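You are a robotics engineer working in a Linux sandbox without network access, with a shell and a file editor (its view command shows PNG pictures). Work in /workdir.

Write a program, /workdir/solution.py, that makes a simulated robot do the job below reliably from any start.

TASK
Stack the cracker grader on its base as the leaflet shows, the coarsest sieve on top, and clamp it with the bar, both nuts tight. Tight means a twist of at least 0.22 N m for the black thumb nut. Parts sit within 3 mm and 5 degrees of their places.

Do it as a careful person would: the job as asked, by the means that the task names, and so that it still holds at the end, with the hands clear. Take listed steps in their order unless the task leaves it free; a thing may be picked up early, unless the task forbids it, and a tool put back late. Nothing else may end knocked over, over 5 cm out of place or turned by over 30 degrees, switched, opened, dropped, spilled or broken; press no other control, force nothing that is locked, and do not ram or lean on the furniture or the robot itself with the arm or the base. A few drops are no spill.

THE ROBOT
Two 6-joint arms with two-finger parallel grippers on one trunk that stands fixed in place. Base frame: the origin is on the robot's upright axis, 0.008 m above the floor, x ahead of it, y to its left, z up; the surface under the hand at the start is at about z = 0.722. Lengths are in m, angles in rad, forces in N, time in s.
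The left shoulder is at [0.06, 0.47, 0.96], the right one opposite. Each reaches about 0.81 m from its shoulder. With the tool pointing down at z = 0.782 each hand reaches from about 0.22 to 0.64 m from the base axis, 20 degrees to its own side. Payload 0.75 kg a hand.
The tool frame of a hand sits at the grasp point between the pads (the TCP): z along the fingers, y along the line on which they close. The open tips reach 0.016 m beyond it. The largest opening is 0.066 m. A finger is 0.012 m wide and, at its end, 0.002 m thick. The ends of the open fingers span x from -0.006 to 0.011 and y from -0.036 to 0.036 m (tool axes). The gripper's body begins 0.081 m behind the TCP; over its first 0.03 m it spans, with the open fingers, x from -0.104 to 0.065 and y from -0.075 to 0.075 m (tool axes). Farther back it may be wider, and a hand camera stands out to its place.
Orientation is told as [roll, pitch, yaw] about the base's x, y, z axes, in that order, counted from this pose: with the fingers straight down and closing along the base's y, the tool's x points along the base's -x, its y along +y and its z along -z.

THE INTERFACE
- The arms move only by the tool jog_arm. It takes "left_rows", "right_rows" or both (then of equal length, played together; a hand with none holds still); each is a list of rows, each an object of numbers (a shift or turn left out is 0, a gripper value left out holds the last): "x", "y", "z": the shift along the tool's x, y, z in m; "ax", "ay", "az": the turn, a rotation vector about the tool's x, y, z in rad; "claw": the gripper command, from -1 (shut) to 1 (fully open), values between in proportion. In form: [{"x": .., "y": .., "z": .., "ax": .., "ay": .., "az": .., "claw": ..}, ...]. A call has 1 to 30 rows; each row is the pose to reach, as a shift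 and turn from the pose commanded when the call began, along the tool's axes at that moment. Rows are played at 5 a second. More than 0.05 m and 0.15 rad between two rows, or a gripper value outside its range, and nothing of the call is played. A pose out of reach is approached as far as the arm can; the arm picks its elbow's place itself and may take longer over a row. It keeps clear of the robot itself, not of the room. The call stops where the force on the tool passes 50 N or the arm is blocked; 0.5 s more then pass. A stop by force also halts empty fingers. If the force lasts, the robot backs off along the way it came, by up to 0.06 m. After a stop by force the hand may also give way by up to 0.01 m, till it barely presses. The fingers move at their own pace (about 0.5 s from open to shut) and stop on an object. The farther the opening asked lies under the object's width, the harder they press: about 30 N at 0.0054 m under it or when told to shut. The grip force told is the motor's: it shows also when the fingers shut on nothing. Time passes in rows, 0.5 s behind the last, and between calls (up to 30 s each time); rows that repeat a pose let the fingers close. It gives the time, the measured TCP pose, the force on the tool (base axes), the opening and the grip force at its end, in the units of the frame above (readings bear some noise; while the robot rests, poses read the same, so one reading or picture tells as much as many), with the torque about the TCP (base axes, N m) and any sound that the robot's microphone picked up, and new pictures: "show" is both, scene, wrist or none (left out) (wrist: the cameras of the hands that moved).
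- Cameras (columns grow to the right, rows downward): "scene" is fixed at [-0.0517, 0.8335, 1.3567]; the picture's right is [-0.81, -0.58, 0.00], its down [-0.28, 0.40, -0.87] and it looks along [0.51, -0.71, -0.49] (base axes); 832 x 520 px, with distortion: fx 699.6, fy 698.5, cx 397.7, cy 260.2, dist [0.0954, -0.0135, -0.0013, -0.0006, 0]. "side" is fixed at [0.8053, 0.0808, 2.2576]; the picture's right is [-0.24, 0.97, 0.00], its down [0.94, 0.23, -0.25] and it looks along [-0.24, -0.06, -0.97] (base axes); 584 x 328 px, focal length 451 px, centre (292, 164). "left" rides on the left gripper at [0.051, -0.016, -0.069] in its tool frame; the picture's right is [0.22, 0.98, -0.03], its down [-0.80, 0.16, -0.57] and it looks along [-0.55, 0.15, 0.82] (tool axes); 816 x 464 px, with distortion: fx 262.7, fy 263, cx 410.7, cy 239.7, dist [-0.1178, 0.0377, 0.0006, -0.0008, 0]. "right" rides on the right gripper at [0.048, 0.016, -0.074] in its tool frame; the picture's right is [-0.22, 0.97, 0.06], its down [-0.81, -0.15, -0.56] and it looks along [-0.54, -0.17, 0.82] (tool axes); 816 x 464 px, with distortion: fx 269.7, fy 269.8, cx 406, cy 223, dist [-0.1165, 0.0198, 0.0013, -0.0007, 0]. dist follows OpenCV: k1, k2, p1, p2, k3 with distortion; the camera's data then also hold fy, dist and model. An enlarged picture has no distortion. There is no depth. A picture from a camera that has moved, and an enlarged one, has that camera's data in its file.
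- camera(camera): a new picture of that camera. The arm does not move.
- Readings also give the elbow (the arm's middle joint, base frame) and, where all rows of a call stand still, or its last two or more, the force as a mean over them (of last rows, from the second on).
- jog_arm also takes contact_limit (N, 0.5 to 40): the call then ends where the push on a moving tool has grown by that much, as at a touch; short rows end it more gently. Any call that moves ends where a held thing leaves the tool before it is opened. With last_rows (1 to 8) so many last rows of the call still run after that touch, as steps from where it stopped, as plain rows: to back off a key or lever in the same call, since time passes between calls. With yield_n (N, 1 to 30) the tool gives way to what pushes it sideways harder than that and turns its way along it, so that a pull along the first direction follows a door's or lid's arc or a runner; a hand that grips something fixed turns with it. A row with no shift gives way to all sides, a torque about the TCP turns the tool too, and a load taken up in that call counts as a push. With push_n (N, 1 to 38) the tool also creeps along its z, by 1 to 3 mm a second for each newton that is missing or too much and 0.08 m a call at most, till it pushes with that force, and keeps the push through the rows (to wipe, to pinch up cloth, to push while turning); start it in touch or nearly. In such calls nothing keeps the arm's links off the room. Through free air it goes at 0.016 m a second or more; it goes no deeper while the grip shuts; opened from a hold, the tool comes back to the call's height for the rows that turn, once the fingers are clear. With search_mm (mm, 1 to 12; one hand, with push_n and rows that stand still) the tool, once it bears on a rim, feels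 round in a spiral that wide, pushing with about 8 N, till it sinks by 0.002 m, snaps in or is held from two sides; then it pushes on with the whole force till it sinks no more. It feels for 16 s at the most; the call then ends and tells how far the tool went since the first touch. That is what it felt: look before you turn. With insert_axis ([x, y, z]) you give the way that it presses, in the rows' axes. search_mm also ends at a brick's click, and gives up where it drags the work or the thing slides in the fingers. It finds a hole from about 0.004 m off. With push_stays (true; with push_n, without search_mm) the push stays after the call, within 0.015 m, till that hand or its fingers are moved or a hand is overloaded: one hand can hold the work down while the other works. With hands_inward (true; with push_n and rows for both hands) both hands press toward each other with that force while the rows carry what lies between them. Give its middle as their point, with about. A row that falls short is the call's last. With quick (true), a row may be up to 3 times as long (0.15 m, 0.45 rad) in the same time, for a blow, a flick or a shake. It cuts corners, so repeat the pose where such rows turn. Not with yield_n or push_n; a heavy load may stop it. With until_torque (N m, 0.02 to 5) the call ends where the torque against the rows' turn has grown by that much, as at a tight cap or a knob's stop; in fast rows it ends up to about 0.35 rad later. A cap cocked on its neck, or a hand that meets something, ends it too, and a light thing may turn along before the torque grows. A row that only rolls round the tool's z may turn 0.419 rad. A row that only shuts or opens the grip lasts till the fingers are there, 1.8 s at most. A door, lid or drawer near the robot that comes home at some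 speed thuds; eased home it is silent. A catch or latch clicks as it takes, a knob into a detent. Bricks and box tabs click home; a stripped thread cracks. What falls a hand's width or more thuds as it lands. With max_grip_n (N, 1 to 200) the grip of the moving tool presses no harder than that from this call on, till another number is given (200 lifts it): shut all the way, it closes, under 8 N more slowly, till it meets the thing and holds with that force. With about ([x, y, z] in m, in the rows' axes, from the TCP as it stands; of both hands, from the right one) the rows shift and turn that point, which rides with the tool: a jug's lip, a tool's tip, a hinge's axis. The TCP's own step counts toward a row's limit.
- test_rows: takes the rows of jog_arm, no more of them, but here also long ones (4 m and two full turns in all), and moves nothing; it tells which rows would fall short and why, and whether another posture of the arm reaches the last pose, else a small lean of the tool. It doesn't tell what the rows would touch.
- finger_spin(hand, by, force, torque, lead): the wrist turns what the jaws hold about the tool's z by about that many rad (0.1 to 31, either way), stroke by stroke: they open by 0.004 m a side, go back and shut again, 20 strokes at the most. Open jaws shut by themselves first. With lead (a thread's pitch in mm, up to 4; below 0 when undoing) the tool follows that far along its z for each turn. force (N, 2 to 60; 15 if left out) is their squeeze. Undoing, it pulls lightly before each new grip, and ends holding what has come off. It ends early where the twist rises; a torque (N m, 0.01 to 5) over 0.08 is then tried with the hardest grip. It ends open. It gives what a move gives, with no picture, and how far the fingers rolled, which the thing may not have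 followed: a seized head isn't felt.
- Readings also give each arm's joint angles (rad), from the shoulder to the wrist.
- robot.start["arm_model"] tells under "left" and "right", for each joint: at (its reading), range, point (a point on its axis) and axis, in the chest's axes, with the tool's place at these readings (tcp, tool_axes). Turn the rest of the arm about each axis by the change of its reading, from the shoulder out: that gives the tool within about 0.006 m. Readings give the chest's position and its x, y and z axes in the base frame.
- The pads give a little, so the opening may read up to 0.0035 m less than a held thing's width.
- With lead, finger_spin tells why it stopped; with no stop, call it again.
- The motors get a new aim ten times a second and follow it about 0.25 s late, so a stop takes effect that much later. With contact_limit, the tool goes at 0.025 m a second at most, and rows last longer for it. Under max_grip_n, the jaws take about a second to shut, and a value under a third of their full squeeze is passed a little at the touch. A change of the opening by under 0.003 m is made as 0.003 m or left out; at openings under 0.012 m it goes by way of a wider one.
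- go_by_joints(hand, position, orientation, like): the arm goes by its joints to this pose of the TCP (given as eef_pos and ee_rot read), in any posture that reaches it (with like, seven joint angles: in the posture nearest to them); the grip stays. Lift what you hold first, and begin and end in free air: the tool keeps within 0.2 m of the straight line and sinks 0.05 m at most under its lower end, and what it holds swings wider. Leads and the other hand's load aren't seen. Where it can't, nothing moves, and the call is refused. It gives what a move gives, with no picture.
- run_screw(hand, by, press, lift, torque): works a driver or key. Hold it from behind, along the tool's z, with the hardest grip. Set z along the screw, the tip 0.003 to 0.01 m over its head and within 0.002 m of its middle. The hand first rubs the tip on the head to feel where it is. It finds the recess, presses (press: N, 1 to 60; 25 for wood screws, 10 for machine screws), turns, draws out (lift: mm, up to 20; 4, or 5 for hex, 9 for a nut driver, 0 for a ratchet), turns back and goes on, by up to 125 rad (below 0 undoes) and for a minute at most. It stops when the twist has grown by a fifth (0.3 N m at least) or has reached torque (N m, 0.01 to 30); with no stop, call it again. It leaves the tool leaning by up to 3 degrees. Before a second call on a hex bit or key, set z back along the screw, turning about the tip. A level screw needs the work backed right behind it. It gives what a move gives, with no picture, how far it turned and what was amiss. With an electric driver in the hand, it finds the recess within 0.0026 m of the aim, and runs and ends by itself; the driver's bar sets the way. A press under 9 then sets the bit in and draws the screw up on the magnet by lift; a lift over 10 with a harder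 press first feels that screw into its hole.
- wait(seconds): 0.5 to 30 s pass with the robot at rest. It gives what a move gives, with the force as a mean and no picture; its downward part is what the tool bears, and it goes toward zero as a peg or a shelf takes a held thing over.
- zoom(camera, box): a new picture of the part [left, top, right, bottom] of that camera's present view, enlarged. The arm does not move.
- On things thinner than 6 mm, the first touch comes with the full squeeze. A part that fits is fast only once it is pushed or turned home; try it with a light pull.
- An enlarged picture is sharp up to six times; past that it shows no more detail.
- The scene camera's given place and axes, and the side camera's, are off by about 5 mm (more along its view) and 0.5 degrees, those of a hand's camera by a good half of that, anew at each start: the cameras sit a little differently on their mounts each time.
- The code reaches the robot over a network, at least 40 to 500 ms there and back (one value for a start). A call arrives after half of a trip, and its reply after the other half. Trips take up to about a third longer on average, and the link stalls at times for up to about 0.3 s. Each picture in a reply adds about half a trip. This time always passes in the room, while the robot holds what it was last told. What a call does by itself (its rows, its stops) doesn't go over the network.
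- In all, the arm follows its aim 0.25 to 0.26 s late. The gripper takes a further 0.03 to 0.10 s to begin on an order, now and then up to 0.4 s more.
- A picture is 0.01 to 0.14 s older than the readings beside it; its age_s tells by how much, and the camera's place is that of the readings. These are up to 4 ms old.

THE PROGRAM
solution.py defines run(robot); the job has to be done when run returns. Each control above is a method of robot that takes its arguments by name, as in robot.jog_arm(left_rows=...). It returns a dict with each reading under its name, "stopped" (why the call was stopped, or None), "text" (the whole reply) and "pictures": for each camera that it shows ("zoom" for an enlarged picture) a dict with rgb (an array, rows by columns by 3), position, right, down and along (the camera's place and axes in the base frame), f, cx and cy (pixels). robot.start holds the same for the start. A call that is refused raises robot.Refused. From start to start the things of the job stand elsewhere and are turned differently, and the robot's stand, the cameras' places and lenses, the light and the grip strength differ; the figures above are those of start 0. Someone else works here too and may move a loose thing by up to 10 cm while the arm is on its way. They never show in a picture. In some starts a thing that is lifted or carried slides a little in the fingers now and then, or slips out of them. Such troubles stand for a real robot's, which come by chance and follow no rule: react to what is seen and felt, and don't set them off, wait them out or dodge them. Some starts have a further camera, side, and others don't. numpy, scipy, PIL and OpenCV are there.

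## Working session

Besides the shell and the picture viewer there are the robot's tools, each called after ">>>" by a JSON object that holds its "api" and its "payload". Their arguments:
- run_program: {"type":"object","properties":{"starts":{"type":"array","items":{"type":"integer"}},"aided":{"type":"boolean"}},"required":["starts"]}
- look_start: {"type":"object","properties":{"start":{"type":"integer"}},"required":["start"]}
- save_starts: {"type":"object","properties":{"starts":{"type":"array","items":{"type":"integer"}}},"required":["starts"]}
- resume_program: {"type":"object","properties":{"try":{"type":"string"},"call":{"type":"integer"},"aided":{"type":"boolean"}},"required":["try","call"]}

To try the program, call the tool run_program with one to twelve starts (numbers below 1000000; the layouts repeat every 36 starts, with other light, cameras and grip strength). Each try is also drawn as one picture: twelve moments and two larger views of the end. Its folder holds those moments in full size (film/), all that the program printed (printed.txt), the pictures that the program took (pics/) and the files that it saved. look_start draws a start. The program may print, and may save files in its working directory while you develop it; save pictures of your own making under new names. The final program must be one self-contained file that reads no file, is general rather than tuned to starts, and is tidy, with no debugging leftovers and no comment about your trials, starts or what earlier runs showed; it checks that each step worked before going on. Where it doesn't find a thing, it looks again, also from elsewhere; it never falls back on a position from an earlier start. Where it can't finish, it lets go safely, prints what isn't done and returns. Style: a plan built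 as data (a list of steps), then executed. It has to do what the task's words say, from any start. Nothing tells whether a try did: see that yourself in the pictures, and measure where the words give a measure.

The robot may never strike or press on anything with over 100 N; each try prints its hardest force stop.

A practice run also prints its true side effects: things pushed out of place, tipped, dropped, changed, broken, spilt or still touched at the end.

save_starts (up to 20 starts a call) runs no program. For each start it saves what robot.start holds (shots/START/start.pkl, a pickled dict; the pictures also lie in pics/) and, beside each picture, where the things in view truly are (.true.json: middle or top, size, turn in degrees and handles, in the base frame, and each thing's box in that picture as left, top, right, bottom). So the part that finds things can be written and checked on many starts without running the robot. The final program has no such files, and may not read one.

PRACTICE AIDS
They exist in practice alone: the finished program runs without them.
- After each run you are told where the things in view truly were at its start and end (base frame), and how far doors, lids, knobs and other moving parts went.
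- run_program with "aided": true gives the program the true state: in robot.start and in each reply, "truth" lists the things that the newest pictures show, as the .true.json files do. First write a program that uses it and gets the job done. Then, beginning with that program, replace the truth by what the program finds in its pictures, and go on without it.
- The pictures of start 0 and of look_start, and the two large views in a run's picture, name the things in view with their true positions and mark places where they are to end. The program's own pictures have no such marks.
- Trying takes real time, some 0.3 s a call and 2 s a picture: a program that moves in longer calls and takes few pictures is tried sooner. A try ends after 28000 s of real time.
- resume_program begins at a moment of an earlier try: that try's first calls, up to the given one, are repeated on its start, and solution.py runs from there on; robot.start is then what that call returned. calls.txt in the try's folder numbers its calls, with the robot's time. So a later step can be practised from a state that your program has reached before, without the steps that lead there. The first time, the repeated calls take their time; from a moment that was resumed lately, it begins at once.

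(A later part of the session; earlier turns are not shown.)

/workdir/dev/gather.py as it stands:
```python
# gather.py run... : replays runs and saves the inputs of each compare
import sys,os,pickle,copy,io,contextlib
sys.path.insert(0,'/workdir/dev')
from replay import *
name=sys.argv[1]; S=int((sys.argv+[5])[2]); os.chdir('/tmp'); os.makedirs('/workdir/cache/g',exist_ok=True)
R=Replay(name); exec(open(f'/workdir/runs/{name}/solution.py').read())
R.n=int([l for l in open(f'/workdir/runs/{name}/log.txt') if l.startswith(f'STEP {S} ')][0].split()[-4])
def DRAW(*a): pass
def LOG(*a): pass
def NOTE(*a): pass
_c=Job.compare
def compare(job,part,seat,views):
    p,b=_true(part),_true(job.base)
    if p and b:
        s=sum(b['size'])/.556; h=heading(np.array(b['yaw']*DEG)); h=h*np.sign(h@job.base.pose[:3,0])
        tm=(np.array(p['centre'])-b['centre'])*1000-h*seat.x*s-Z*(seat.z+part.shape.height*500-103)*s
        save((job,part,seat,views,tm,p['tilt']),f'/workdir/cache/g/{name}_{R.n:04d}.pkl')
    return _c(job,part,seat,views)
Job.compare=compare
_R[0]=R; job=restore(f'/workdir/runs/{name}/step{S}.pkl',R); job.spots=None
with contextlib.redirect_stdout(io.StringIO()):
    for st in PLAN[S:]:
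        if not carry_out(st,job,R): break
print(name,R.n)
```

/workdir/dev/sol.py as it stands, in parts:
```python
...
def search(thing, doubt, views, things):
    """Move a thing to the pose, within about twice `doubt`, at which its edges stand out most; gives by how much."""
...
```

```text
start 2240: the program ran to its end; ended at 1627 s after 645 calls; force stops 0; side effects: none; picture: runs/038_start2240/film.png
truly, at the start (base frame, m): grader base middle [0.447, 0.014, 0.827], turned -79.0 degrees; crumb pan middle [0.492, 0.267, 0.755], turned 56.0 degrees; fine sieve middle [0.365, 0.38, 0.755], turned 127.0 degrees; medium sieve middle [0.609, -0.371, 0.755], turned 106.0 degrees; coarse sieve middle [0.501, 0.433, 0.755], turned -117.0 degrees; grader lid middle [0.556, -0.21, 0.751], turned -93.0 degrees; clamp bar middle [0.37, -0.247, 0.744], turned -77.0 degrees; black thumb nut middle [0.323, -0.302, 0.737], turned -86.0 degrees; black thumb nut middle [0.451, -0.32, 0.745], turned -107.0 degrees; grader parts board middle [0.443, 0.329, 0.735], turned -83.0 degrees; grader parts board middle [0.478, -0.249, 0.735], turned -84.0 degrees
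truly, at the end (base frame, m): grader base middle [0.448, 0.013, 0.827], turned -78.0 degrees; crumb pan middle [0.448, 0.014, 0.79], turned -13.0 degrees; fine sieve middle [0.448, 0.014, 0.816], turned -133.0 degrees; medium sieve middle [0.448, 0.014, 0.842], turned 174.0 degrees; coarse sieve middle [0.448, 0.013, 0.868], turned -62.0 degrees; grader lid middle [0.447, 0.013, 0.89], turned -30.0 degrees; clamp bar middle [0.448, 0.014, 0.908], turned 102.0 degrees; black thumb nut middle [0.432, 0.09, 0.92], turned 116.0 degrees; black thumb nut middle [0.464, -0.063, 0.92], turned 87.0 degrees; brown mailer left front ear middle [0.433, -0.511, 0.732], turned to -0.0 degrees (shut 90.0, open 0.0); brown mailer front wall middle [0.4, -0.629, 0.732], turned to 0.0 degrees (shut 90.0, open 0.0); brown mailer left outer wall middle [0.518, -0.531, 0.732], turned to 0.0 degrees (shut 90.0, open 0.0); grader parts board middle [0.443, 0.329, 0.735], turned -83.0 degrees; brown mailer left wall top middle [0.526, -0.503, 0.732], turned to 0.0 degrees (shut 90.0, open 0.0); brown mailer left inner wall middle [0.533, -0.474, 0.732], turned to 0.0 degrees (shut 90.0, open 0.0); brown mailer middle [0.485, -0.652, 0.732], turned -105.0 degrees
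truly, parts that move: brown mailer left front ear turns from 90 (shut) to 0 (open) degrees: -0 at the start, -0 to -0 on the way, -0 at the end; brown mailer front wall turns from 90 (shut) to 0 (open) degrees: 0 at the start, 0 to 0 on the way, 0 at the end; brown mailer left outer wall turns from 90 (shut) to 0 (open) degrees: 0 at the start, 0 to 0 on the way, 0 at the end; brown mailer left wall top turns from 90 (shut) to 0 (open) degrees: 0 at the start, 0 to 0 on the way, 0 at the end; brown mailer left inner wall turns from 90 (shut) to 0 (open) degrees: 0 at the start, 0 to 0 on the way, 0 at the end; brown mailer right front ear turns from 90 (shut) to 0 (open) degrees: -0 at the start, -0 to -0 on the way, -0 at the end; brown mailer left back ear turns from 90 (shut) to 0 (open) degrees: 0 at the start, 0 to 0 on the way, 0 at the end; brown mailer left lid wing turns from 90 (shut) to 0 (open) degrees: 0 at the start, 0 to 0 on the way, 0 at the end

start 2277: the program ran to its end; ended at 1402 s after 665 calls; force stops 0; side effects: none; picture: runs/038_start2277/film.png
truly, at the start (base frame, m): grader base middle [0.483, 0.036, 0.83], turned 104.0 degrees; crumb pan middle [0.44, 0.417, 0.757], turned -36.0 degrees; medium sieve middle [0.618, 0.439, 0.757], turned -152.0 degrees; fine sieve middle [0.745, -0.306, 0.757], turned 19.0 degrees; coarse sieve middle [0.466, 0.27, 0.757], turned -162.0 degrees; grader lid middle [0.639, -0.149, 0.753], turned -16.0 degrees; clamp bar middle [0.508, -0.264, 0.746], turned -83.0 degrees; black thumb nut middle [0.464, -0.123, 0.747], turned -114.0 degrees; black thumb nut middle [0.567, -0.293, 0.747], turned 44.0 degrees; grader parts board middle [0.525, 0.347, 0.737], turned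 -80.0 degrees; brown mailer left front ear middle [0.455, -0.61, 0.734], turned to -0.0 degrees (shut 90.0, open 0.0); brown mailer front wall middle [0.496, -0.725, 0.734], turned to 0.0 degrees (shut 90.0, open 0.0); brown mailer left outer wall middle [0.535, -0.578, 0.734], turned to 0.0 degrees (shut 90.0, open 0.0); brown mailer left wall top middle [0.525, -0.55, 0.734], turned to 0.0 degrees (shut 90.0, open 0.0); brown mailer middle [0.579, -0.695, 0.734], turned -70.0 degrees; brown mailer right front ear middle [0.539, -0.84, 0.734], turned to -0.0 degrees (shut 90.0, open 0.0)
truly, at the end (base frame, m): grader base middle [0.483, 0.037, 0.83], turned 103.0 degrees; crumb pan middle [0.483, 0.037, 0.792], turned 66.0 degrees; medium sieve middle [0.483, 0.036, 0.818], turned 162.0 degrees; fine sieve middle [0.483, 0.037, 0.844], turned 42.0 degrees; coarse sieve middle [0.483, 0.036, 0.871], turned -68.0 degrees; grader lid middle [0.483, 0.035, 0.893], turned -3.0 degrees; clamp bar middle [0.484, 0.036, 0.912], turned -76.0 degrees; black thumb nut middle [0.465, 0.113, 0.923], turned -169.0 degrees; black thumb nut middle [0.501, -0.04, 0.923], turned 51.0 degrees; brown mailer left front ear middle [0.455, -0.61, 0.734], turned to -0.0 degrees (shut 90.0, open 0.0); brown mailer left inner wall middle [0.515, -0.522, 0.734], turned to 0.0 degrees (shut 90.0, open 0.0); brown mailer left wall top middle [0.525, -0.55, 0.734], turned to 0.0 degrees (shut 90.0, open 0.0); brown mailer left outer wall middle [0.535, -0.578, 0.734], turned to 0.0 degrees (shut 90.0, open 0.0); grader parts board middle [0.525, 0.347, 0.737], turned -80.0 degrees; brown mailer front wall middle [0.496, -0.725, 0.734], turned to 0.0 degrees (shut 90.0, open 0.0); brown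 mailer left back ear middle [0.618, -0.551, 0.734], turned to 0.0 degrees (shut 90.0, open 0.0)
truly, parts that move: brown mailer left front ear turns from 90 (shut) to 0 (open) degrees: -0 at the start, -0 to -0 on the way, -0 at the end; brown mailer front wall turns from 90 (shut) to 0 (open) degrees: 0 at the start, 0 to 0 on the way, 0 at the end; brown mailer left outer wall turns from 90 (shut) to 0 (open) degrees: 0 at the start, 0 to 0 on the way, 0 at the end; brown mailer left wall top turns from 90 (shut) to 0 (open) degrees: 0 at the start, 0 to 0 on the way, 0 at the end; brown mailer right front ear turns from 90 (shut) to 0 (open) degrees: -0 at the start, -0 to -0 on the way, -0 at the end; brown mailer left inner wall turns from 90 (shut) to 0 (open) degrees: 0 at the start, 0 to 0 on the way, 0 at the end; brown mailer left back ear turns from 90 (shut) to 0 (open) degrees: 0 at the start, 0 to 0 on the way, 0 at the end; brown mailer left lid wing turns from 90 (shut) to 0 (open) degrees: 0 at the start, 0 to 0 on the way, 0 at the end

start 2314: the program ran to its end; ended at 1704 s after 701 calls; force stops 0; side effects: none; picture: runs/038_start2314/film.png
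truly, at the start (base frame, m): grader base middle [0.481, -0.05, 0.827], turned -119.0 degrees; crumb pan middle [0.575, 0.337, 0.752], turned 160.0 degrees; medium sieve middle [0.428, 0.322, 0.752], turned 109.0 degrees; fine sieve middle [0.607, -0.243, 0.752], turned 167.0 degrees; coarse sieve middle [0.598, -0.413, 0.752], turned 124.0 degrees; grader lid middle [0.391, 0.164, 0.748], turned -73.0 degrees; clamp bar middle [0.42, -0.38, 0.741], turned -61.0 degrees; black thumb nut middle [0.48, -0.256, 0.742], turned -41.0 degrees; black thumb nut middle [0.49, -0.418, 0.742], turned 64.0 degrees; grader parts board middle [0.486, 0.243, 0.731], turned -86.0 degrees; grader parts board middle [0.534, -0.357, 0.731], turned -82.0 degrees; brown mailer left inner wall middle [0.415, -0.587, 0.728], turned to 0.0 degrees (shut 90.0, open 0.0); brown mailer left wall top middle [0.43, -0.612, 0.728], turned to 0.0 degrees (shut 90.0, open 0.0); brown mailer left back ear middle [0.521, -0.594, 0.728], turned to 0.0 degrees (shut 90.0, open 0.0); brown mailer left outer wall middle [0.446, -0.637, 0.728], turned to 0.0 degrees (shut 90.0, open 0.0); brown mailer left lid wing middle [0.606, -0.56, 0.728], turned to 0.0 degrees (shut 90.0, open 0.0)
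truly, at the end (base frame, m): grader base middle [0.482, -0.05, 0.827], turned -120.0 degrees; crumb pan middle [0.481, -0.051, 0.788], turned 141.0 degrees; medium sieve middle [0.481, -0.051, 0.815], turned -145.0 degrees; fine sieve middle [0.482, -0.052, 0.842], turned 164.0 degrees; coarse sieve middle [0.481, -0.051, 0.869], turned 122.0 degrees; grader lid middle [0.48, -0.051, 0.891], turned -135.0 degrees; clamp bar middle [0.482, -0.051, 0.911], turned -120.0 degrees; black thumb nut middle [0.522, 0.02, 0.923], turned -77.0 degrees; black thumb nut middle [0.442, -0.121, 0.923], turned -119.0 degrees; brown mailer left inner wall middle [0.415, -0.587, 0.728], turned to 0.0 degrees (shut 90.0, open 0.0); brown mailer left wall top middle [0.43, -0.612, 0.728], turned to 0.0 degrees (shut 90.0, open 0.0); brown mailer left outer wall middle [0.446, -0.637, 0.728], turned to 0.0 degrees (shut 90.0, open 0.0); brown mailer left front ear middle [0.374, -0.686, 0.728], turned to -0.0 degrees (shut 90.0, open 0.0); brown mailer left back ear middle [0.521, -0.594, 0.728], turned to 0.0 degrees (shut 90.0, open 0.0); grader parts board middle [0.534, -0.357, 0.731], turned -82.0 degrees; brown mailer left lid wing middle [0.606, -0.56, 0.728], turned to 0.0 degrees (shut 90.0, open 0.0)
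truly, parts that move: brown mailer left inner wall turns from 90 (shut) to 0 (open) degrees: 0 at the start, 0 to 0 on the way, 0 at the end; brown mailer left wall top turns from 90 (shut) to 0 (open) degrees: 0 at the start, 0 to 0 on the way, 0 at the end; brown mailer left back ear turns from 90 (shut) to 0 (open) degrees: 0 at the start, 0 to 0 on the way, 0 at the end; brown mailer left outer wall turns from 90 (shut) to 0 (open) degrees: 0 at the start, 0 to 0 on the way, 0 at the end; brown mailer left lid wing turns from 90 (shut) to 0 (open) degrees: 0 at the start, 0 to 0 on the way, 0 at the end; brown mailer left front ear turns from 90 (shut) to 0 (open) degrees: -0 at the start, -0 to -0 on the way, -0 at the end; brown mailer front wall turns from 90 (shut) to 0 (open) degrees: 0 at the start, 0 to 0 on the way, 0 at the end; brown mailer back wall turns from 90 (shut) to 0 (open) degrees: -0 at the start, -0 to -0 on the way, -0 at the end

start 2351: the program ran to its end; ended at 1358 s after 626 calls; force stops 0; side effects: none; picture: runs/038_start2351/film.png
truly, at the start (base frame, m): grader base middle [0.517, 0.005, 0.834], turned 74.0 degrees; crumb pan middle [0.392, 0.206, 0.755], turned -136.0 degrees; medium sieve middle [0.595, 0.386, 0.755], turned -18.0 degrees; fine sieve middle [0.413, 0.349, 0.755], turned 175.0 degrees; coarse sieve middle [0.55, -0.205, 0.755], turned 146.0 degrees; grader lid middle [0.594, -0.386, 0.751], turned -56.0 degrees; clamp bar middle [0.381, -0.295, 0.744], turned 99.0 degrees; black thumb nut middle [0.388, -0.136, 0.737], turned -19.0 degrees; black thumb nut middle [0.45, -0.348, 0.744], turned 140.0 degrees; grader parts board middle [0.473, -0.286, 0.734], turned -84.0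 degrees; brown mailer left inner wall middle [0.366, -0.501, 0.732], turned to 0.0 degrees (shut 90.0, open 0.0); brown mailer left back ear middle [0.462, -0.548, 0.732], turned to 0.0 degrees (shut 90.0, open 0.0); brown mailer left wall top middle [0.371, -0.53, 0.732], turned to 0.0 degrees (shut 90.0, open 0.0); brown mailer left lid wing middle [0.553, -0.549, 0.732], turned to 0.0 degrees (shut 90.0, open 0.0); brown mailer left outer wall middle [0.376, -0.559, 0.732], turned to 0.0 degrees (shut 90.0, open 0.0); brown mailer left front ear middle [0.29, -0.576, 0.732], turned to -0.0 degrees (shut 90.0, open 0.0)
truly, at the end (base frame, m): grader base middle [0.517, 0.005, 0.834], turned 74.0 degrees; crumb pan middle [0.517, 0.005, 0.794], turned -13.0 degrees; medium sieve middle [0.517, 0.006, 0.822], turned 5.0 degrees; fine sieve middle [0.517, 0.006, 0.85], turned -122.0 degrees; coarse sieve middle [0.517, 0.006, 0.879], turned 122.0 degrees; grader lid middle [0.517, 0.005, 0.902], turned 36.0 degrees; clamp bar middle [0.518, 0.005, 0.922], turned -106.0 degrees; black thumb nut middle [0.541, 0.087, 0.935], turned -123.0 degrees; black thumb nut middle [0.494, -0.077, 0.935], turned -43.0 degrees; brown mailer left inner wall middle [0.366, -0.501, 0.732], turned to 0.0 degrees (shut 90.0, open 0.0); brown mailer left wall top middle [0.371, -0.53, 0.732], turned to 0.0 degrees (shut 90.0, open 0.0); brown mailer left outer wall middle [0.376, -0.559, 0.732], turned to 0.0 degrees (shut 90.0, open 0.0); brown mailer left front ear middle [0.29, -0.576, 0.732], turned to -0.0 degrees (shut 90.0, open 0.0); brown mailer left back ear middle [0.462, -0.548, 0.732], turned to 0.0 degrees (shut 90.0, open 0.0); brown mailer middle [0.396, -0.683, 0.732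], turned -81.0 degrees; brown mailer front wall middle [0.309, -0.697, 0.732], turned to 0.0 degrees (shut 90.0, open 0.0)
truly, parts that move: brown mailer left inner wall turns from 90 (shut) to 0 (open) degrees: 0 at the start, 0 to 0 on the way, 0 at the end; brown mailer left back ear turns from 90 (shut) to 0 (open) degrees: 0 at the start, 0 to 0 on the way, 0 at the end; brown mailer left wall top turns from 90 (shut) to 0 (open) degrees: 0 at the start, 0 to 0 on the way, 0 at the end; brown mailer left lid wing turns from 90 (shut) to 0 (open) degrees: 0 at the start, 0 to 0 on the way, 0 at the end; brown mailer left outer wall turns from 90 (shut) to 0 (open) degrees: 0 at the start, 0 to 0 on the way, 0 at the end; brown mailer left front ear turns from 90 (shut) to 0 (open) degrees: -0 at the start, -0 to -0 on the way, -0 at the end; brown mailer front wall turns from 90 (shut) to 0 (open) degrees: 0 at the start, 0 to 0 on the way, 0 at the end; brown mailer lid turns from 90 (shut) to 0 (open) degrees: -0 at the start, -0 to -0 on the way, -0 at the end

start 2388: the program ran to its end; ended at 1314 s after 646 calls; force stops 0; side effects: none; picture: runs/038_start2388/film.png
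truly, at the start (base frame, m): grader base middle [0.373, 0.08, 0.843], turned 3.0 degrees; crumb pan middle [0.312, 0.434, 0.759], turned 53.0 degrees; fine sieve middle [0.577, -0.321, 0.759], turned 76.0 degrees; medium sieve middle [0.339, 0.286, 0.759], turned -179.0 degrees; coarse sieve middle [0.473, 0.448, 0.759], turned 28.0 degrees; grader lid middle [0.529, -0.118, 0.754], turned -137.0 degrees; clamp bar middle [0.36, -0.19, 0.746], turned 93.0 degrees; black thumb nut middle [0.41, -0.199, 0.747], turned -65.0 degrees; black thumb nut middle [0.416, -0.263, 0.747], turned 121.0 degrees; grader parts board middle [0.45, -0.191, 0.736], turned -87.0 degrees; brown mailer left inner wall middle [0.447, -0.384, 0.734], turned to 0.0 degrees (shut 90.0, open 0.0); brown mailer left wall top middle [0.448, -0.413, 0.734], turned to 0.0 degrees (shut 90.0, open 0.0); grader parts board middle [0.396, 0.384, 0.736], turned -89.0 degrees; brown mailer left front ear middle [0.363, -0.45, 0.734], turned to -0.0 degrees (shut 90.0, open 0.0); brown mailer left outer wall middle [0.449, -0.443, 0.734], turned to 0.0 degrees (shut 90.0, open 0.0); brown mailer left back ear middle [0.536, -0.443, 0.734], turned to 0.0 degrees (shut 90.0, open 0.0)
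truly, at the end (base frame, m): grader base middle [0.373, 0.08, 0.843], turned 3.0 degrees; crumb pan middle [0.374, 0.08, 0.8], turned 86.0 degrees; fine sieve middle [0.373, 0.079, 0.83], turned 108.0 degrees; medium sieve middle [0.373, 0.08, 0.86], turned -76.0 degrees; coarse sieve middle [0.373, 0.081, 0.89], turned 68.0 degrees; grader lid middle [0.373, 0.08, 0.915], turned -78.0 degrees; clamp bar middle [0.373, 0.079, 0.936], turned 3.0 degrees; black thumb nut middle [0.458, -0.209, 0.747], turned -11.0 degrees; black thumb nut middle [0.409, -0.261, 0.747], turned 120.0 degrees; brown mailer left front ear middle [0.363, -0.45, 0.734], turned to -0.0 degrees (shut 90.0, open 0.0); brown mailer front wall middle [0.367, -0.572, 0.734], turned to 0.0 degrees (shut 90.0, open 0.0); grader parts board middle [0.396, 0.384, 0.736], turned -89.0 degrees; brown mailer left outer wall middle [0.449, -0.443, 0.734], turned to 0.0 degrees (shut 90.0, open 0.0); brown mailer middle [0.454, -0.568, 0.734], turned -88.0 degrees; brown mailer left wall top middle [0.448, -0.413, 0.734], turned to 0.0 degrees (shut 90.0, open 0.0); brown mailer left inner wall middle [0.447, -0.384, 0.734], turned to 0.0 degrees (shut 90.0, open 0.0)
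truly, parts that move: brown mailer left inner wall turns from 90 (shut) to 0 (open) degrees: 0 at the start, 0 to 0 on the way, 0 at the end; brown mailer left wall top turns from 90 (shut) to 0 (open) degrees: 0 at the start, 0 to 0 on the way, 0 at the end; brown mailer left front ear turns from 90 (shut) to 0 (open) degrees: -0 at the start, -0 to -0 on the way, -0 at the end; brown mailer left outer wall turns from 90 (shut) to 0 (open) degrees: 0 at the start, 0 to 0 on the way, 0 at the end; brown mailer left back ear turns from 90 (shut) to 0 (open) degrees: 0 at the start, 0 to 0 on the way, 0 at the end; brown mailer front wall turns from 90 (shut) to 0 (open) degrees: 0 at the start, 0 to 0 on the way, 0 at the end; brown mailer right front ear turns from 90 (shut) to 0 (open) degrees: -0 at the start, -0 to -0 on the way, -0 at the end; brown mailer right outer wall turns from 90 (shut) to 0 (open) degrees: 0 at the start, 0 to 0 on the way, 0 at the end
```

```bash
cd /workdir; for d in runs/038_*; do echo "== $(basename $d) $(grep tightened $d/log.txt | awk '{printf "%s ",$4}')"; grep -E "^Trouble|Error|GAVE|no way|nudge" $d/log.txt | cut -c1-130; done; dev/lg 038_start2388 | sed -n '/STEP 11 /,$p' | cut -c1-150 | grep -v -E "^near|^down|^ File|^ +[~^]|^ self|Traceback|raise|run_path" | head -60
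```

```text
== 038_start2005 0.46 0.43 
== 038_start2045 0.44 0.37 
== 038_start2068 0.39 0.49 
== 038_start2091 0.00 0.43 0.51 
Trouble at 'tighten the first nut': the nut is not tight on the bar
  553 1166 no way to look left 0.04
  553 1166 no way to look left 0.2
== 038_start2124 0.34 0.50 
Trouble at 'put the lid on': the lid does not sit right
  725 1728 nudge left 1.02 22 [-0.36 0.93]
== 038_start2161 0.56 0.47 
Trouble at 'start the first nut': the nut is not where it was
== 038_start2202 0.48 0.49 
== 038_start2240 0.35 0.36 
Trouble at 'start the first nut': the fingers do not get around the nut
== 038_start2277 0.39 0.43 
== 038_start2314 0.47 0.49 
Trouble at 'set the pan on the base': the left arm stopped: stopped in row 8 (left hand): the held thing left the tool; the comman
Trouble at 'put the lid on': the lid is not where it was
== 038_start2351 0.44 0.53 
Trouble at 'set the second sieve on the first': the fine sieve is not where it was
== 038_start2388 
Trouble at 'lay the bar over the studs': the right arm stopped: stopped in row 22 (right hand): the held thing left the tool; the 
Trouble at 'lay the bar over the studs': the right arm stopped: stopped in row 1 (right hand): the held thing left the tool; the c
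Trouble at 'lay the bar over the studs': the bar is not where it was
Trouble at 'lay the bar over the studs': the bar is not where it was
Trouble at 'lay the bar over the studs': the fingers do not get around the bar
Trouble at 'lay the bar over the studs': the bar is not where it was
Trouble at 'lay the bar over the studs': the bar is not where it was
GAVE UP
```

```bash
cd /workdir && dev/lg 038_start2388 | sed -n '/STEP 10 /,$p' | cut -c1-150 | grep -v -E "^ [0-9]+ [0-9]+ (near|down)|^ File|^ +[~^]|^ self|Traceback|raise|run_path" | head -70
```

```text
STEP 10 lay the bar over the studs 260 451 cpu 122
 260 451 relay? direct 2.54 best 2.54 [0.38 0.08 0.93]
 260 451 take bar right effort 2.54 lean 42
 263 460 rec bar 1 [-0.7 1.1 0.7 0. 0. -3.1] out 0.41 match 0.87 pale
 266 464 rec bar 1 [-0.2 -1.2 0.2 0. 0. 4. ] out 0.33 match 0.93 pale
 268 466 around bar [-0.5 -0.2 -1. -0.8 3.6 7.5]
 269 467 shut 27.2
 271 468 rec bar 1 [-0.8 0.4 0.8 12.7 7.6 4.4] out 0.43 match 0.93 pale
 [call 273 jog_arm ['stopped: stopped in row 22 (right hand): the held thing left the tool; the commanded pose is now the measured one', 'stopped in r
Trouble at 'lay the bar over the studs': the right arm stopped: stopped in row 22 (right hand): the held thing left the tool; the commanded pose is no
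 286 501 rec bar 3 [-0.9 -0.3 -3.4 4.2 16.8 13.7] out 0.50 match 0.95 pale
 286 501 found bar [373.1 -126.7 738.4] 0.0 T(370 -127 746 y90 t180)
 286 501 relay? direct 2.70 best 2.70 [0.38 0.08 0.93]
 286 501 take bar right effort 2.70 lean 42
 290 514 rec bar 1 [-0.4 -0.7 1.7 0. 0. 1.8] out 0.48 match 0.86 pale
 293 518 rec bar 1 [-0.13 0.75 -0.32 0. 0. 0.51] out 0.36 match 0.94 pale
 295 520 around bar [0.6 0.2 0.1 0.5 -5.2 -1. ]
 296 521 shut 27.2
 298 523 rec bar 1 [0.5 0.9 -0.3 1.8 -2.6 1.3] out 0.37 match 0.93 pale
 301 536 rec bar 1 [-0.3 -3.2 1.7 0.2 0.7 -49.4] out 0.06 match 0.73 pale
 301 536 rec bar 1 [-1.1 2.1 3.5 31.5 -123.9 12.2] out 0.14 match 0.32 pale
 301 536 rec bar 1 [3.1 4.5 10. -23.4 -64.4 59.1] out 0.19 match 0.74 pale
 307 547 gauge bar 0.66 base [0.2 -0.1 -0.1 3.1] miss [0.2 -0.2 34.5 -37.9 38.9 6.6] TM(0 -1 20.9 t177)
 307 547 gauge bar 0.57 base [-0.6 0.5 -0.7 2.5] miss [3.4 1.2 35.4 -72.6 20.9 30.5] TM(0 -1 20.9 t177)
 307 547 gauge bar 0.66 base [-0.3 -0.1 -0.1 3.4] miss [4.9 2. 36.1 -96.8 11. 46.6] TM(0 -1 20.9 t177)
 307 547 gauge bar 0.63 base [-0. -0.1 -0.1 4. ] miss [5. 2.2 36.1 -91.4 10.4 48.5] TM(0 -1 20.9 t177)
 329 568 gauge bar 0.66 base [0.2 0.1 0. 2. ] miss [-2.9 -1.6 10.6 104.4 24. -31.5] TM(0 0 -0.1 t178)
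 329 568 gauge bar 0.62 base [0.4 0.2 -0. 3.4] miss [-1.6 -0.5 11.5 83.6 5.5 -19.7] TM(0 0 -0.1 t178)
 329 568 gauge bar 0.64 base [-0.61 -0.26 -0. -0.44] miss [3.5 -1. 12.5 84. 36.6 -30.2] TM(0 0 -0.1 t178)
 329 568 gauge bar 0.62 base [-0.14 -0.16 -0.04 -0.01] miss [-0.7 0.8 5.3 34.5 51.4 1.3] TM(0 0 -0.1 t178)
 339 584 gauge bar 0.53 base [-0.5 -0.2 -0.1 -1.1] miss [-1.7 3. 30.4 15.9 3.8 10.4] TM(1 1 15.9 t171)
 339 584 gauge bar 0.48 base [0.5 -1.8 0.7 -1.8] miss [-2.6 3.6 30.6 -0.7 -0.8 31.5] TM(1 1 15.9 t171)
 339 584 gauge bar 0.50 base [-0.5 -0.2 -0. -1.1] miss [-2.6 2.7 30.4 8.1 -1. 13.3] TM(1 1 15.9 t171)
 339 584 gauge bar 0.62 base [-0.35 -0.12 -0.04 -0.16] miss [1.5 6.2 22.8 -35.9 79.8 49.8] TM(1 1 15.9 t171)
 [call 343 jog_arm ['stopped: stopped in row 1 (right hand): the held thing left the tool; the commanded pose is now the measured one', 'stopped in ro
Trouble at 'lay the bar over the studs': the right arm stopped: stopped in row 1 (right hand): the held thing left the tool; the commanded pose is now
 362 652 rec bar 3 [1.5 2.1 1.7 13.5 -40.8 2.8] out 0.14 match 0.22 pale
 362 652 rec bar 3 [-1.5 6.5 -1.3 25.6 -49.4 20.8] out 0.13 match 0.19 pale
 362 652 rec bar 3 [0.9 1.1 -3.9 3.3 2. -6.4] out 0.13 match 0.29 pale
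 362 652 rec bar 3 [3.3 -1.5 0.3 -15.2 -32.9 -23.8] out 0.09 match 0.23 pale
 362 652 rec bar 3 [-1.1 3.1 -0.2 4.1 -61.3 77.5] out 0.08 match 0.34 pale
 362 652 rec bar 3 [-0.8 -1.3 2.1 -81.6 -40.7 -26.8] out 0.07 match 0.21 pale
 362 652 rec bar 3 [0.6 -2.3 -2.8 18.7 -10.1 -5.8] out 0.19 match 0.43 pale
 362 652 rec bar 3 [4.2 -3. -7.3 71.4 -0.1 -52.1] out 0.15 match 0.21 pale
 362 652 rec bar 3 [2.9 2.6 0.3 -27.3 6.4 25.3] out 0.05 match 0.25 pale
 362 652 rec bar 3 [3. -3.5 4.3 8. 4.1 -19.3] out 0.06 match 0.27 pale
 362 652 rec bar 3 [5.2 -0.1 -10.2 20.2 -9.1 -0.9] out 0.12 match 0.10 pale
 362 652 rec bar 3 [0.5 -3.4 -6.9 20.4 -46.6 -7.4] out 0.06 match 0.23 pale
 362 652 rec bar 3 [0.6 -0.2 1.6 -40.5 -0. 12.8] out 0.06 match 0.16 pale
 362 652 rec bar 3 [-2.7 6.4 4.2 13.9 1.9 16.9] out 0.13 match 0.31 pale
 362 652 rec bar 3 [2.4 -0.3 1.6 43.4 5.7 12.8] out 0.02 match 0.28 pale
 362 652 rec bar 3 [2.7 -2.1 -2.3 19.9 -5.5 -0.7] out 0.03 match 0.24 pale
 362 652 rec bar 3 [3.3 -2.2 -9.6 59.6 2. -92.3] out 0.07 match 0.23 pale
 362 652 rec bar 3 [-0.2 -2.6 -3.2 5.9 -3.1 -22.2] out 0.05 match 0.18 pale
 362 652 rec bar 3 [0.9 -2.4 -6.3 17.6 -63.5 -2. ] out 0.08 match 0.36 pale
 362 652 rec bar 3 [-2.4 3.1 -3.1 38.2 14.7 9.2] out 0.03 match 0.31 pale
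 362 652 rec bar 3 [1.4 1.2 -0. -3.1 -3.6 -1. ] out 0.03 match 0.16 pale
 362 652 rec bar 3 [0.2 -2.8 -0.3 -11.6 -0.3 -26.2] out 0.07 match 0.30 pale
 412 763 rec bar 25 [4.8 0.5 -7.6 12. -64.4 -3.5] out 0.12 match 0.55 pale
 412 763 found bar [578. -211.7 726.1] 0.0 T(373 79 936 y3 t180)
 412 763 relay? direct 2.84 best 2.84 [0.38 0.08 0.93]
 412 763 take bar right effort 2.84 lean 37
 415 782 rec bar 1 [-0.1 -1.3 0.3 0. 0. -2.4] out 0.29 match 0.60 pale
 418 786 rec bar 1 [2.3 0. 0.1 0. 0. 6.7] out 0.22 match 0.42 pale
Trouble at 'lay the bar over the studs': the bar is not where it was
 434 830 rec bar 3 [0.5 1.2 -7.1 -0.4 107.8 62.4] out 0.12 match 0.43 pale
 434 830 rec bar 3 [1.1 0.6 -1.8 8.6 -1.5 -10.1] out 0.14 match 0.48 pale
 434 830 rec bar 3 [-2.7 1.9 -5.1 -2.9 128.9 25.7] out 0.11 match 0.25 pale
 434 830 rec bar 3 [0.8 2.5 1.1 27.1 -11.2 0.3] out 0.13 match 0.47 pale
 434 830 rec bar 3 [-0.8 -1.1 1.6 -66.4 -1.1 13.6] out 0.17 match 0.18 pale
```

View /workdir/runs/038_start2388/film.png

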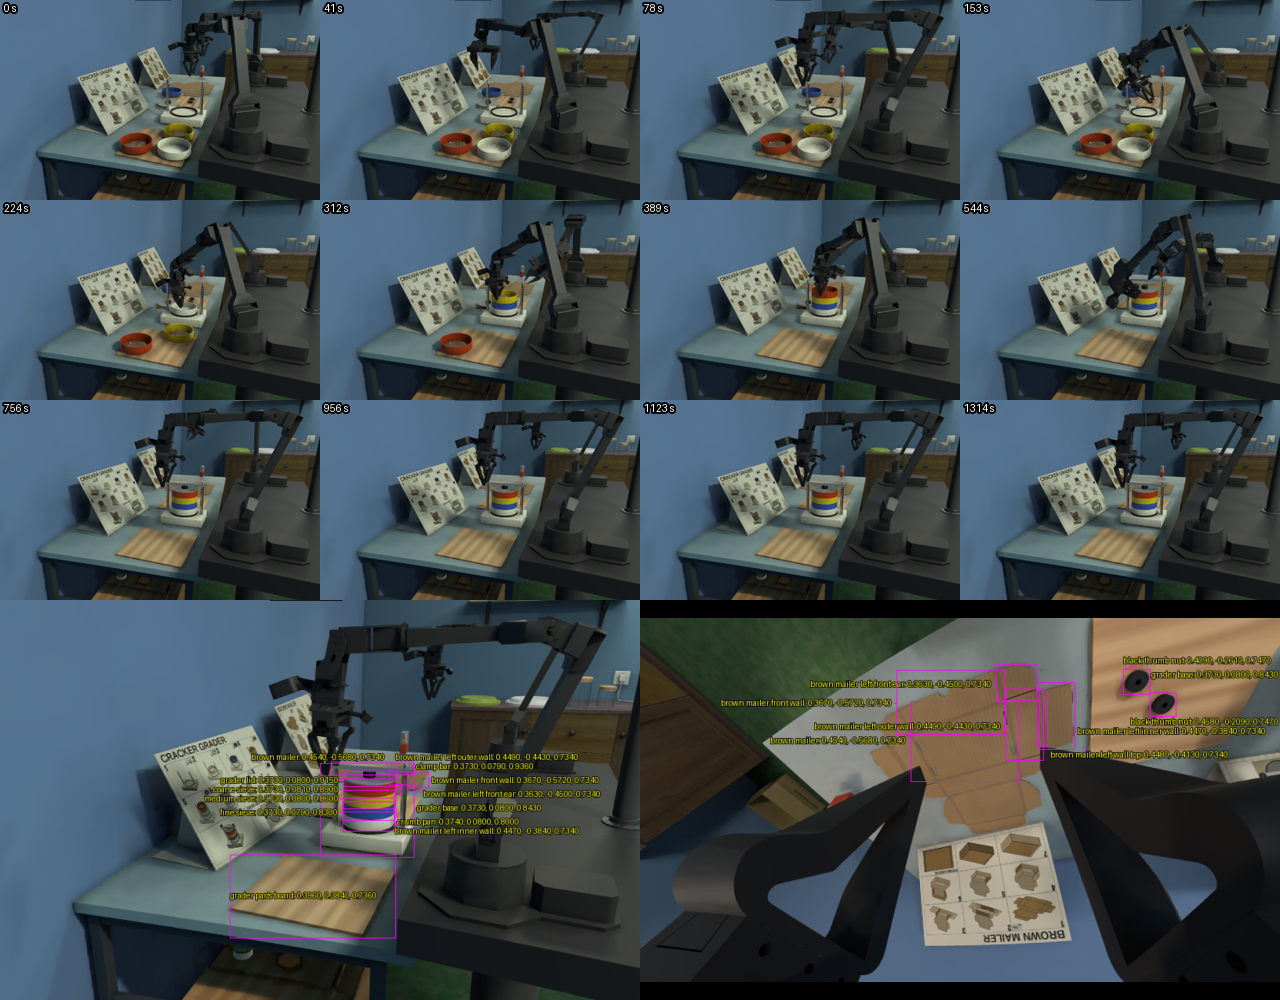

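```bash
cd /workdir && dev/dv 038_start2388 2 0.9 298 301:0 301:2 && python3 dev/gather.py 038_start2388 10 && ls cache/g | grep 2388
```

```text
038_start2388 644
038_start2388_0307.pkl
038_start2388_0329.pkl
038_start2388_0339.pkl
```

View /tmp/v.png

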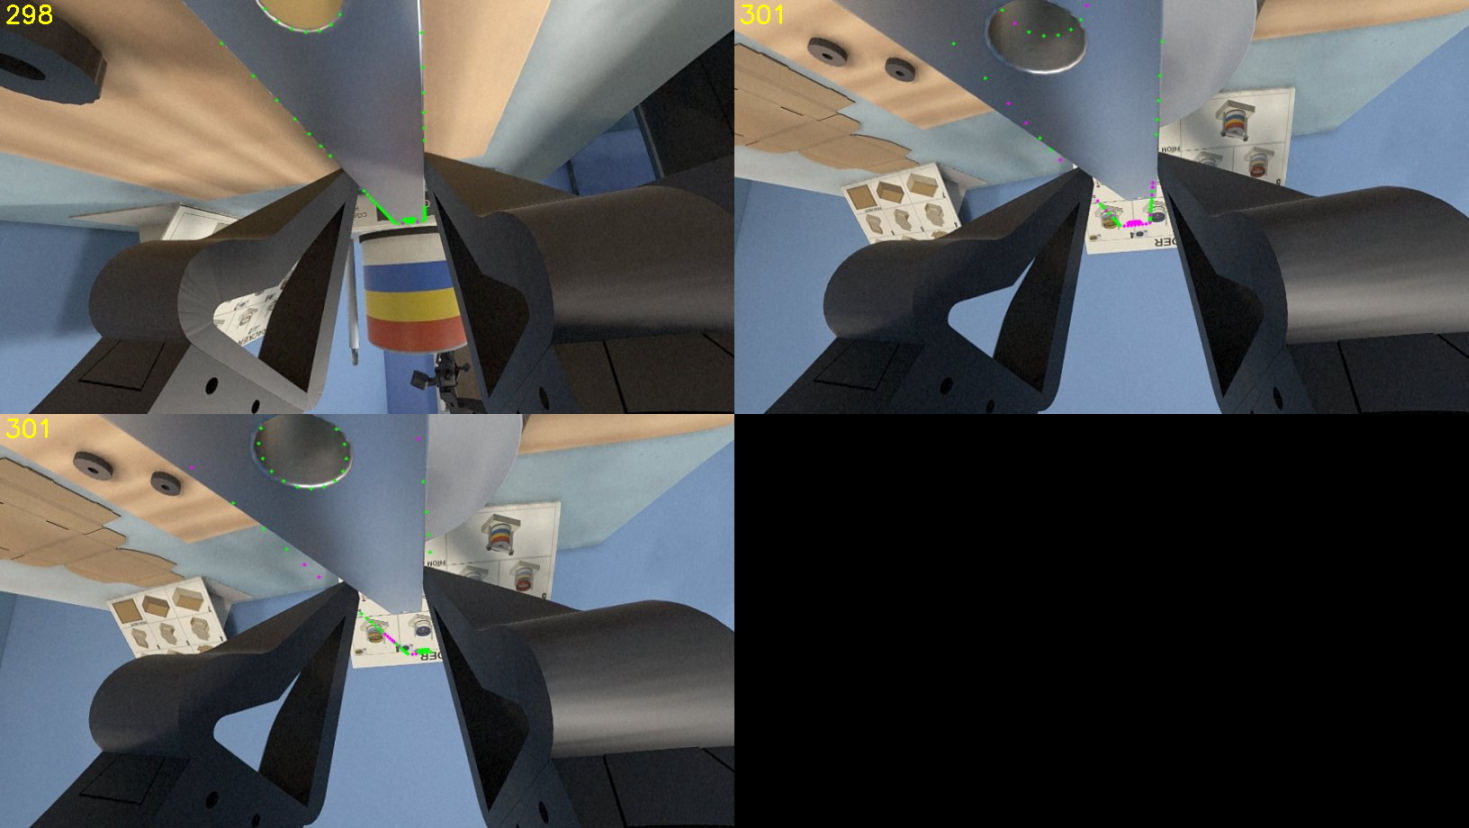

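```bash
cd /workdir && python3 - <<'EOF'
import glob,re,collections,numpy as np
D=collections.defaultdict(list)
for f in glob.glob('runs/03[1368]_*/log.txt'):
    L=open(f).read().split('\n')
    for i,l in enumerate(L):
        m=re.search(r' found (.*?) \[(.*?)\] \S+ T\((\S+) (\S+)',l)
        if m:
            p=np.array(m[2].split(),float); ok=np.hypot(p[0]-float(m[3]),p[1]-float(m[4]))<15
            r=re.search(r'rec .*? (\d+) \[.*out (\S+) match (\S+)',L[i-1])
            D[m[1].split()[-1],ok,int(r[1])>5].append((float(r[3]),float(r[2])))
for k,v in sorted(D.items()): print(k,len(v),sorted(v)[:7], 'med',np.median(v,0))
EOF
dev/lg 038_start2091 | grep -B48 "tightened 0.00" | grep -E "swing|twist|tightened|gauge" | sed -E 's/ T\([0-9 -]+ y([0-9-]+) t[0-9]+\) T\(([0-9 -]+) y([0-9-]+).*/ nut \1 base \3/; s/ \[.*\] Fz/ Fz/' | cut -d' ' -f4- | tail -12;  dev/lg 038_start2091 | sed -n '/STEP 11/,/STEP 13/p' | grep -E "wrench|gauge|creep" | cut -c1-140
```

```text
('bar', np.False_, False) 1 [(0.5, 0.15)] med [0.5  0.15]
('bar', np.False_, True) 4 [(0.51, 0.14), (0.53, 0.11), (0.53, 0.12), (0.55, 0.12)] med [0.53 0.12]
('bar', np.True_, False) 1 [(0.95, 0.5)] med [0.95 0.5 ]
('bar', np.True_, True) 37 [(0.85, 0.37), (0.86, 0.37), (0.87, 0.29), (0.88, 0.33), (0.88, 0.34), (0.89, 0.35), (0.89, 0.35)] med [0.92 0.36]
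('lid', np.True_, False) 4 [(0.98, 0.46), (0.98, 0.53), (0.98, 0.55), (0.99, 0.51)] med [0.98 0.52]
('lid', np.True_, True) 37 [(0.91, 0.38), (0.94, 0.38), (0.95, 0.39), (0.95, 0.39), (0.95, 0.42), (0.95, 0.43), (0.96, 0.4)] med [0.98 0.44]
('nut', np.True_, False) 9 [(0.88, 0.4), (0.97, 0.44), (0.98, 0.48), (0.98, 0.49), (0.98, 0.49), (0.98, 0.49), (0.98, 0.49)] med [0.98 0.49]
('nut', np.True_, True) 74 [(0.88, 0.29), (0.89, 0.32), (0.9, 0.28), (0.91, 0.26), (0.92, 0.23), (0.92, 0.27), (0.93, 0.22)] med [0.96 0.29]
('pan', np.False_, True) 1 [(0.94, 0.28)] med [0.94 0.28]
('pan', np.True_, False) 4 [(0.95, 0.39), (0.97, 0.42), (0.97, 0.45), (0.98, 0.45)] med [0.97  0.435]
('pan', np.True_, True) 36 [(0.81, 0.26), (0.82, 0.29), (0.83, 0.27), (0.84, 0.29), (0.86, 0.28), (0.88, 0.29), (0.89, 0.22)] med [0.92  0.295]
('sieve', np.True_, False) 7 [(0.94, 0.35), (0.95, 0.34), (0.95, 0.39), (0.96, 0.35), (0.96, 0.41), (0.97, 0.39), (0.98, 0.39)] med [0.96 0.39]
('sieve', np.True_, True) 111 [(0.75, 0.26), (0.76, 0.33), (0.78, 0.28), (0.79, 0.29), (0.79, 0.31), (0.8, 0.25), (0.8, 0.27)] med [0.86 0.29]
twist 0.24
swing 3.49 left -3.1 open 26.5 T 0.43 Fz 12.5 nut -51 base -6
swing 3.24 left -3.1 open 37.4 T -0.08 Fz -4.4 nut -51 base -6
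swing 3.49 left -3.1 open 37.4 T 0.13 Fz 1.9 nut -51 base -6
twist 0.30
swing 3.63 left -3.2 open 26.5 T 0.27 Fz 11.6 nut -51 base -6
swing 3.38 left -3.2 open 36.7 T -0.10 Fz -3.3 nut -51 base -6
swing 3.63 left -3.2 open 36.7 T 0.14 Fz 0.7 nut -51 base -6
twist 0.12
swing 0.00 left -3.2 open 36.7 T -0.14 Fz 0.4 nut -51 base -6
gauge nut 0.94 base [0.51 -0.23 -0.24 0.02] miss [-0.3 -0.2 -0. -0.3 3.9] TM(0 1 -0.2 t0)
tightened 0.00 gap -0.03 left -3.2 nut -51 base -6
 355 665 gauge nut 0.95 base [1.6 -0.5 -0.2 -0.5] miss [-2. -0.4 11.4 -1.5 7.1] TM(-3 -1 12.1 t0)
 368 677 gauge nut 0.80 base [-0.3 -0.3 -0.2 1.4] miss [-0.4 -0. -1.4 -5.5 9.1] TM(-1 -0 -0.9 t0)
 368 677 gauge nut 0.79 base [-0.59 -0.23 -0.49 -0.09] miss [0.3 -0.1 -1.5 -7. 4.6] TM(-1 -0 -0.9 t0)
 368 677 gauge nut 0.80 base [-0.3 -0.3 -0.2 1.4] miss [-0.5 0. -1.4 -1. 10. ] TM(-1 -0 -0.9 t0)
 368 677 gauge nut 0.80 base [-0.3 -0.3 -0.2 1.4] miss [-0.5 -0. -1.4 -6.9 9.9] TM(-1 -0 -0.9 t0)
 370 689 wrench right sweep 170 lean 8 left 34.1
 380 717 gauge nut 0.88 base [0. 0.9 0.1 5.4] miss [-0.2 -0. -2.2 3.8 2.4] TM(-1 -0 -1.9 t0)
 389 741 wrench right sweep 280 lean 7 left 29.6
 496 1049 gauge nut 0.94 base [0.51 -0.23 -0.24 0.02] miss [-0.3 -0.2 -0. -0.3 3.9] TM(0 1 -0.2 t0)
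 509 1077 wrench right sweep 280 lean 7 left -0.2
 531 1125 gauge nut 0.94 base [0.2 -0.2 -0.2 -1.2] miss [-0.4 0.2 0.2 2.5 1.8] TM(0 1 -0.2 t0)
```

```bash
cd /workdir && dev/lg 038_start2091 | sed -n '/STEP 12/,/STEP 13/p' | grep -E "swing|twist|tightened" | grep -v -E "open 3[5-9]" | sed -E 's/ T\([0-9 -]+ y([0-9-]+) t[0-9]+\) T\(([0-9 -]+) y([0-9-]+).*/ nut \1 base \3/' | cut -d' ' -f4- | tail -58 | awk '/^twist/{printf " => %s",$2; next}{printf "\n%s",$0}'
```

```text
swing 4.89 left 24.7 open 26.9 T 0.12 [-0.5 -0.3 -3.4] Fz -1.6 nut -8 base -5
swing 4.89 left 19.8 open 26.5 T 0.14 [-0.17 -0.53 -0.69] Fz -0.5 nut 71 base -5
swing 4.89 left 15.0 open 26.5 T 0.11 [0.02 0.48 -0.21] Fz 0.9 nut 158 base -6
swing 4.89 left 10.1 open 26.5 T 0.11 [0.1 0.27 0.35] Fz 0.2 nut -112 base -6
swing 4.89 left 5.2 open 26.5 T 0.10 [0.01 -0.18 0.21] Fz 0.1 nut -22 base -6
swing 1.18 left 4.0 open 26.9 T 0.22 [0.01 0.75 0.51] Fz 1.4 nut -89 base -6
swing 1.41 left 3.8 open 26.5 T 0.17 [0.39 0.69 0.34] Fz 6.6 nut -101 base -6 => -0.02
swing 1.63 left 3.6 open 26.5 T 0.17 [0.7 0.4 2.3] Fz 9.9 nut -114 base -5
swing 1.86 left 3.3 open 26.5 T 0.12 [0.9 0. 2. ] Fz 8.5 nut -127 base -5
swing 2.08 left 3.1 open 26.5 T 0.10 [0.6 0.3 1.9] Fz 7.8 nut -139 base -5
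swing 2.30 left 2.9 open 26.5 T 0.06 [0.8 0.2 1.9] Fz 8.8 nut -152 base -5
swing 2.53 left 2.7 open 26.1 T 0.04 [0.64 0.15 -0.58] Fz 22.3 nut -159 base -5
swing 2.75 left 2.4 open 26.1 T 0.09 [0.4 0.02 -0.61] Fz 9.6 nut -171 base -5
swing 2.98 left 2.2 open 26.1 T 0.08 [0.22 0.14 -0.73] Fz 5.0 nut 176 base -5
swing 3.20 left 2.0 open 26.1 T 0.07 [0.01 0.09 -0.76] Fz 1.9 nut 164 base -5
swing 3.42 left 1.8 open 26.1 T 0.15 [0.06 0.16 -0.91] Fz 9.8 nut 151 base -5
swing 3.65 left 1.5 open 26.1 T 0.14 [-0. 0.6 -1. ] Fz 8.4 nut 139 base -5
swing 3.87 left 1.3 open 26.1 T 0.17 [0. 0.3 -1.1] Fz 8.5 nut 126 base -5
swing 4.10 left 1.1 open 26.1 T 0.17 [-0.1 0.3 -1.3] Fz 8.6 nut 113 base -5
swing 4.32 left 0.9 open 26.1 T 0.18 [0. 0.3 -1.2] Fz 7.3 nut 100 base -5
swing 4.54 left 0.6 open 26.1 T 0.16 [0. 0.5 -1.4] Fz 7.4 nut 88 base -5
swing 4.77 left 0.4 open 26.1 T 0.11 [0.3 0.5 -1.5] Fz 7.0 nut 75 base -5
swing 0.22 left 0.2 open 26.1 T 0.15 [-0.03 -0.07 -0.42] Fz 8.0 nut 63 base -5
swing 0.45 left -0.0 open 26.1 T 0.15 [-0.09 0.26 -0.37] Fz 7.6 nut 50 base -5
swing 0.67 left -0.3 open 26.1 T 0.15 [-0.27 0.28 -0.46] Fz 7.6 nut 38 base -5
swing 0.90 left -0.5 open 26.1 T 0.17 [-0.01 0.56 -0.6 ] Fz 6.1 nut 25 base -5
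swing 1.12 left -0.7 open 26.1 T 0.21 [0.39 0.37 -0.81] Fz 5.8 nut 13 base -5
swing 1.34 left -0.9 open 26.1 T 0.20 [0.4 0.6 -1.1] Fz 5.1 nut 0 base -5
swing 1.57 left -1.2 open 26.1 T 0.20 [0.3 0.6 -1.2] Fz 5.2 nut -12 base -5
swing 1.79 left -1.4 open 26.1 T 0.14 [0.6 1. -1.2] Fz 5.8 nut -25 base -5
swing 2.02 left -1.6 open 26.1 T 0.30 [0.9 0.6 -1.1] Fz 5.5 nut -37 base -5 => 0.21
swing 2.18 left -1.8 open 26.1 T 0.40 [0.5 0.14 -0.34] Fz 11.6 nut -42 base -5 => 0.29
swing 2.32 left -1.9 open 26.5 T 0.26 [0.64 -0.09 0.21] Fz 13.1 nut -45 base -5 => 0.22
swing 2.45 left -2.0 open 26.5 T 0.16 [-0.04 -0.51 -0.77] Fz 11.0 nut -45 base -5 => 0.17
swing 2.68 left -2.3 open 26.1 T 0.20 [-0.22 -0.28 -0.04] Fz 9.7 nut -45 base -5
swing 2.90 left -2.5 open 26.1 T 0.46 [-0.5 -0.18 -0.59] Fz 3.8 nut -50 base -5 => 0.39
swing 3.01 left -2.6 open 26.5 T 0.37 [-0.5 -0.36 -0.78] Fz 12.6 nut -51 base -5 => 0.26
swing 3.11 left -2.7 open 26.5 T 0.22 [-0.65 -0.22 -0.08] Fz 15.3 nut -51 base -6 => 0.12
swing 3.34 left -2.9 open 26.1 T 0.43 [-1.1 0.2 -0.8] Fz 9.2 nut -51 base -5 => 0.24
swing 3.49 left -3.1 open 26.5 T 0.43 [-0.4 -0.29 -0.53] Fz 12.5 nut -51 base -6 => 0.30
swing 3.63 left -3.2 open 26.5 T 0.27 [-1. 0.3 -1.7] Fz 11.6 nut -51 base -6 => 0.12
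tightened 0.00 gap -0.03 left -3.2 nut -51 base -6
swing 0.22 left -0.4 open 26.1 T 0.52 [-0.5 -0.3 -2.7] Fz 6.6 nut -52 base -6 => 0.43
swing 0.32 left -0.5 open 26.1 T 0.37 [-0.13 -0.35 -0.51] Fz 12.7 nut -52 base -6 => 0.25
tightened 0.43 gap 0.15 left -0.5 nut -52 base -6
```

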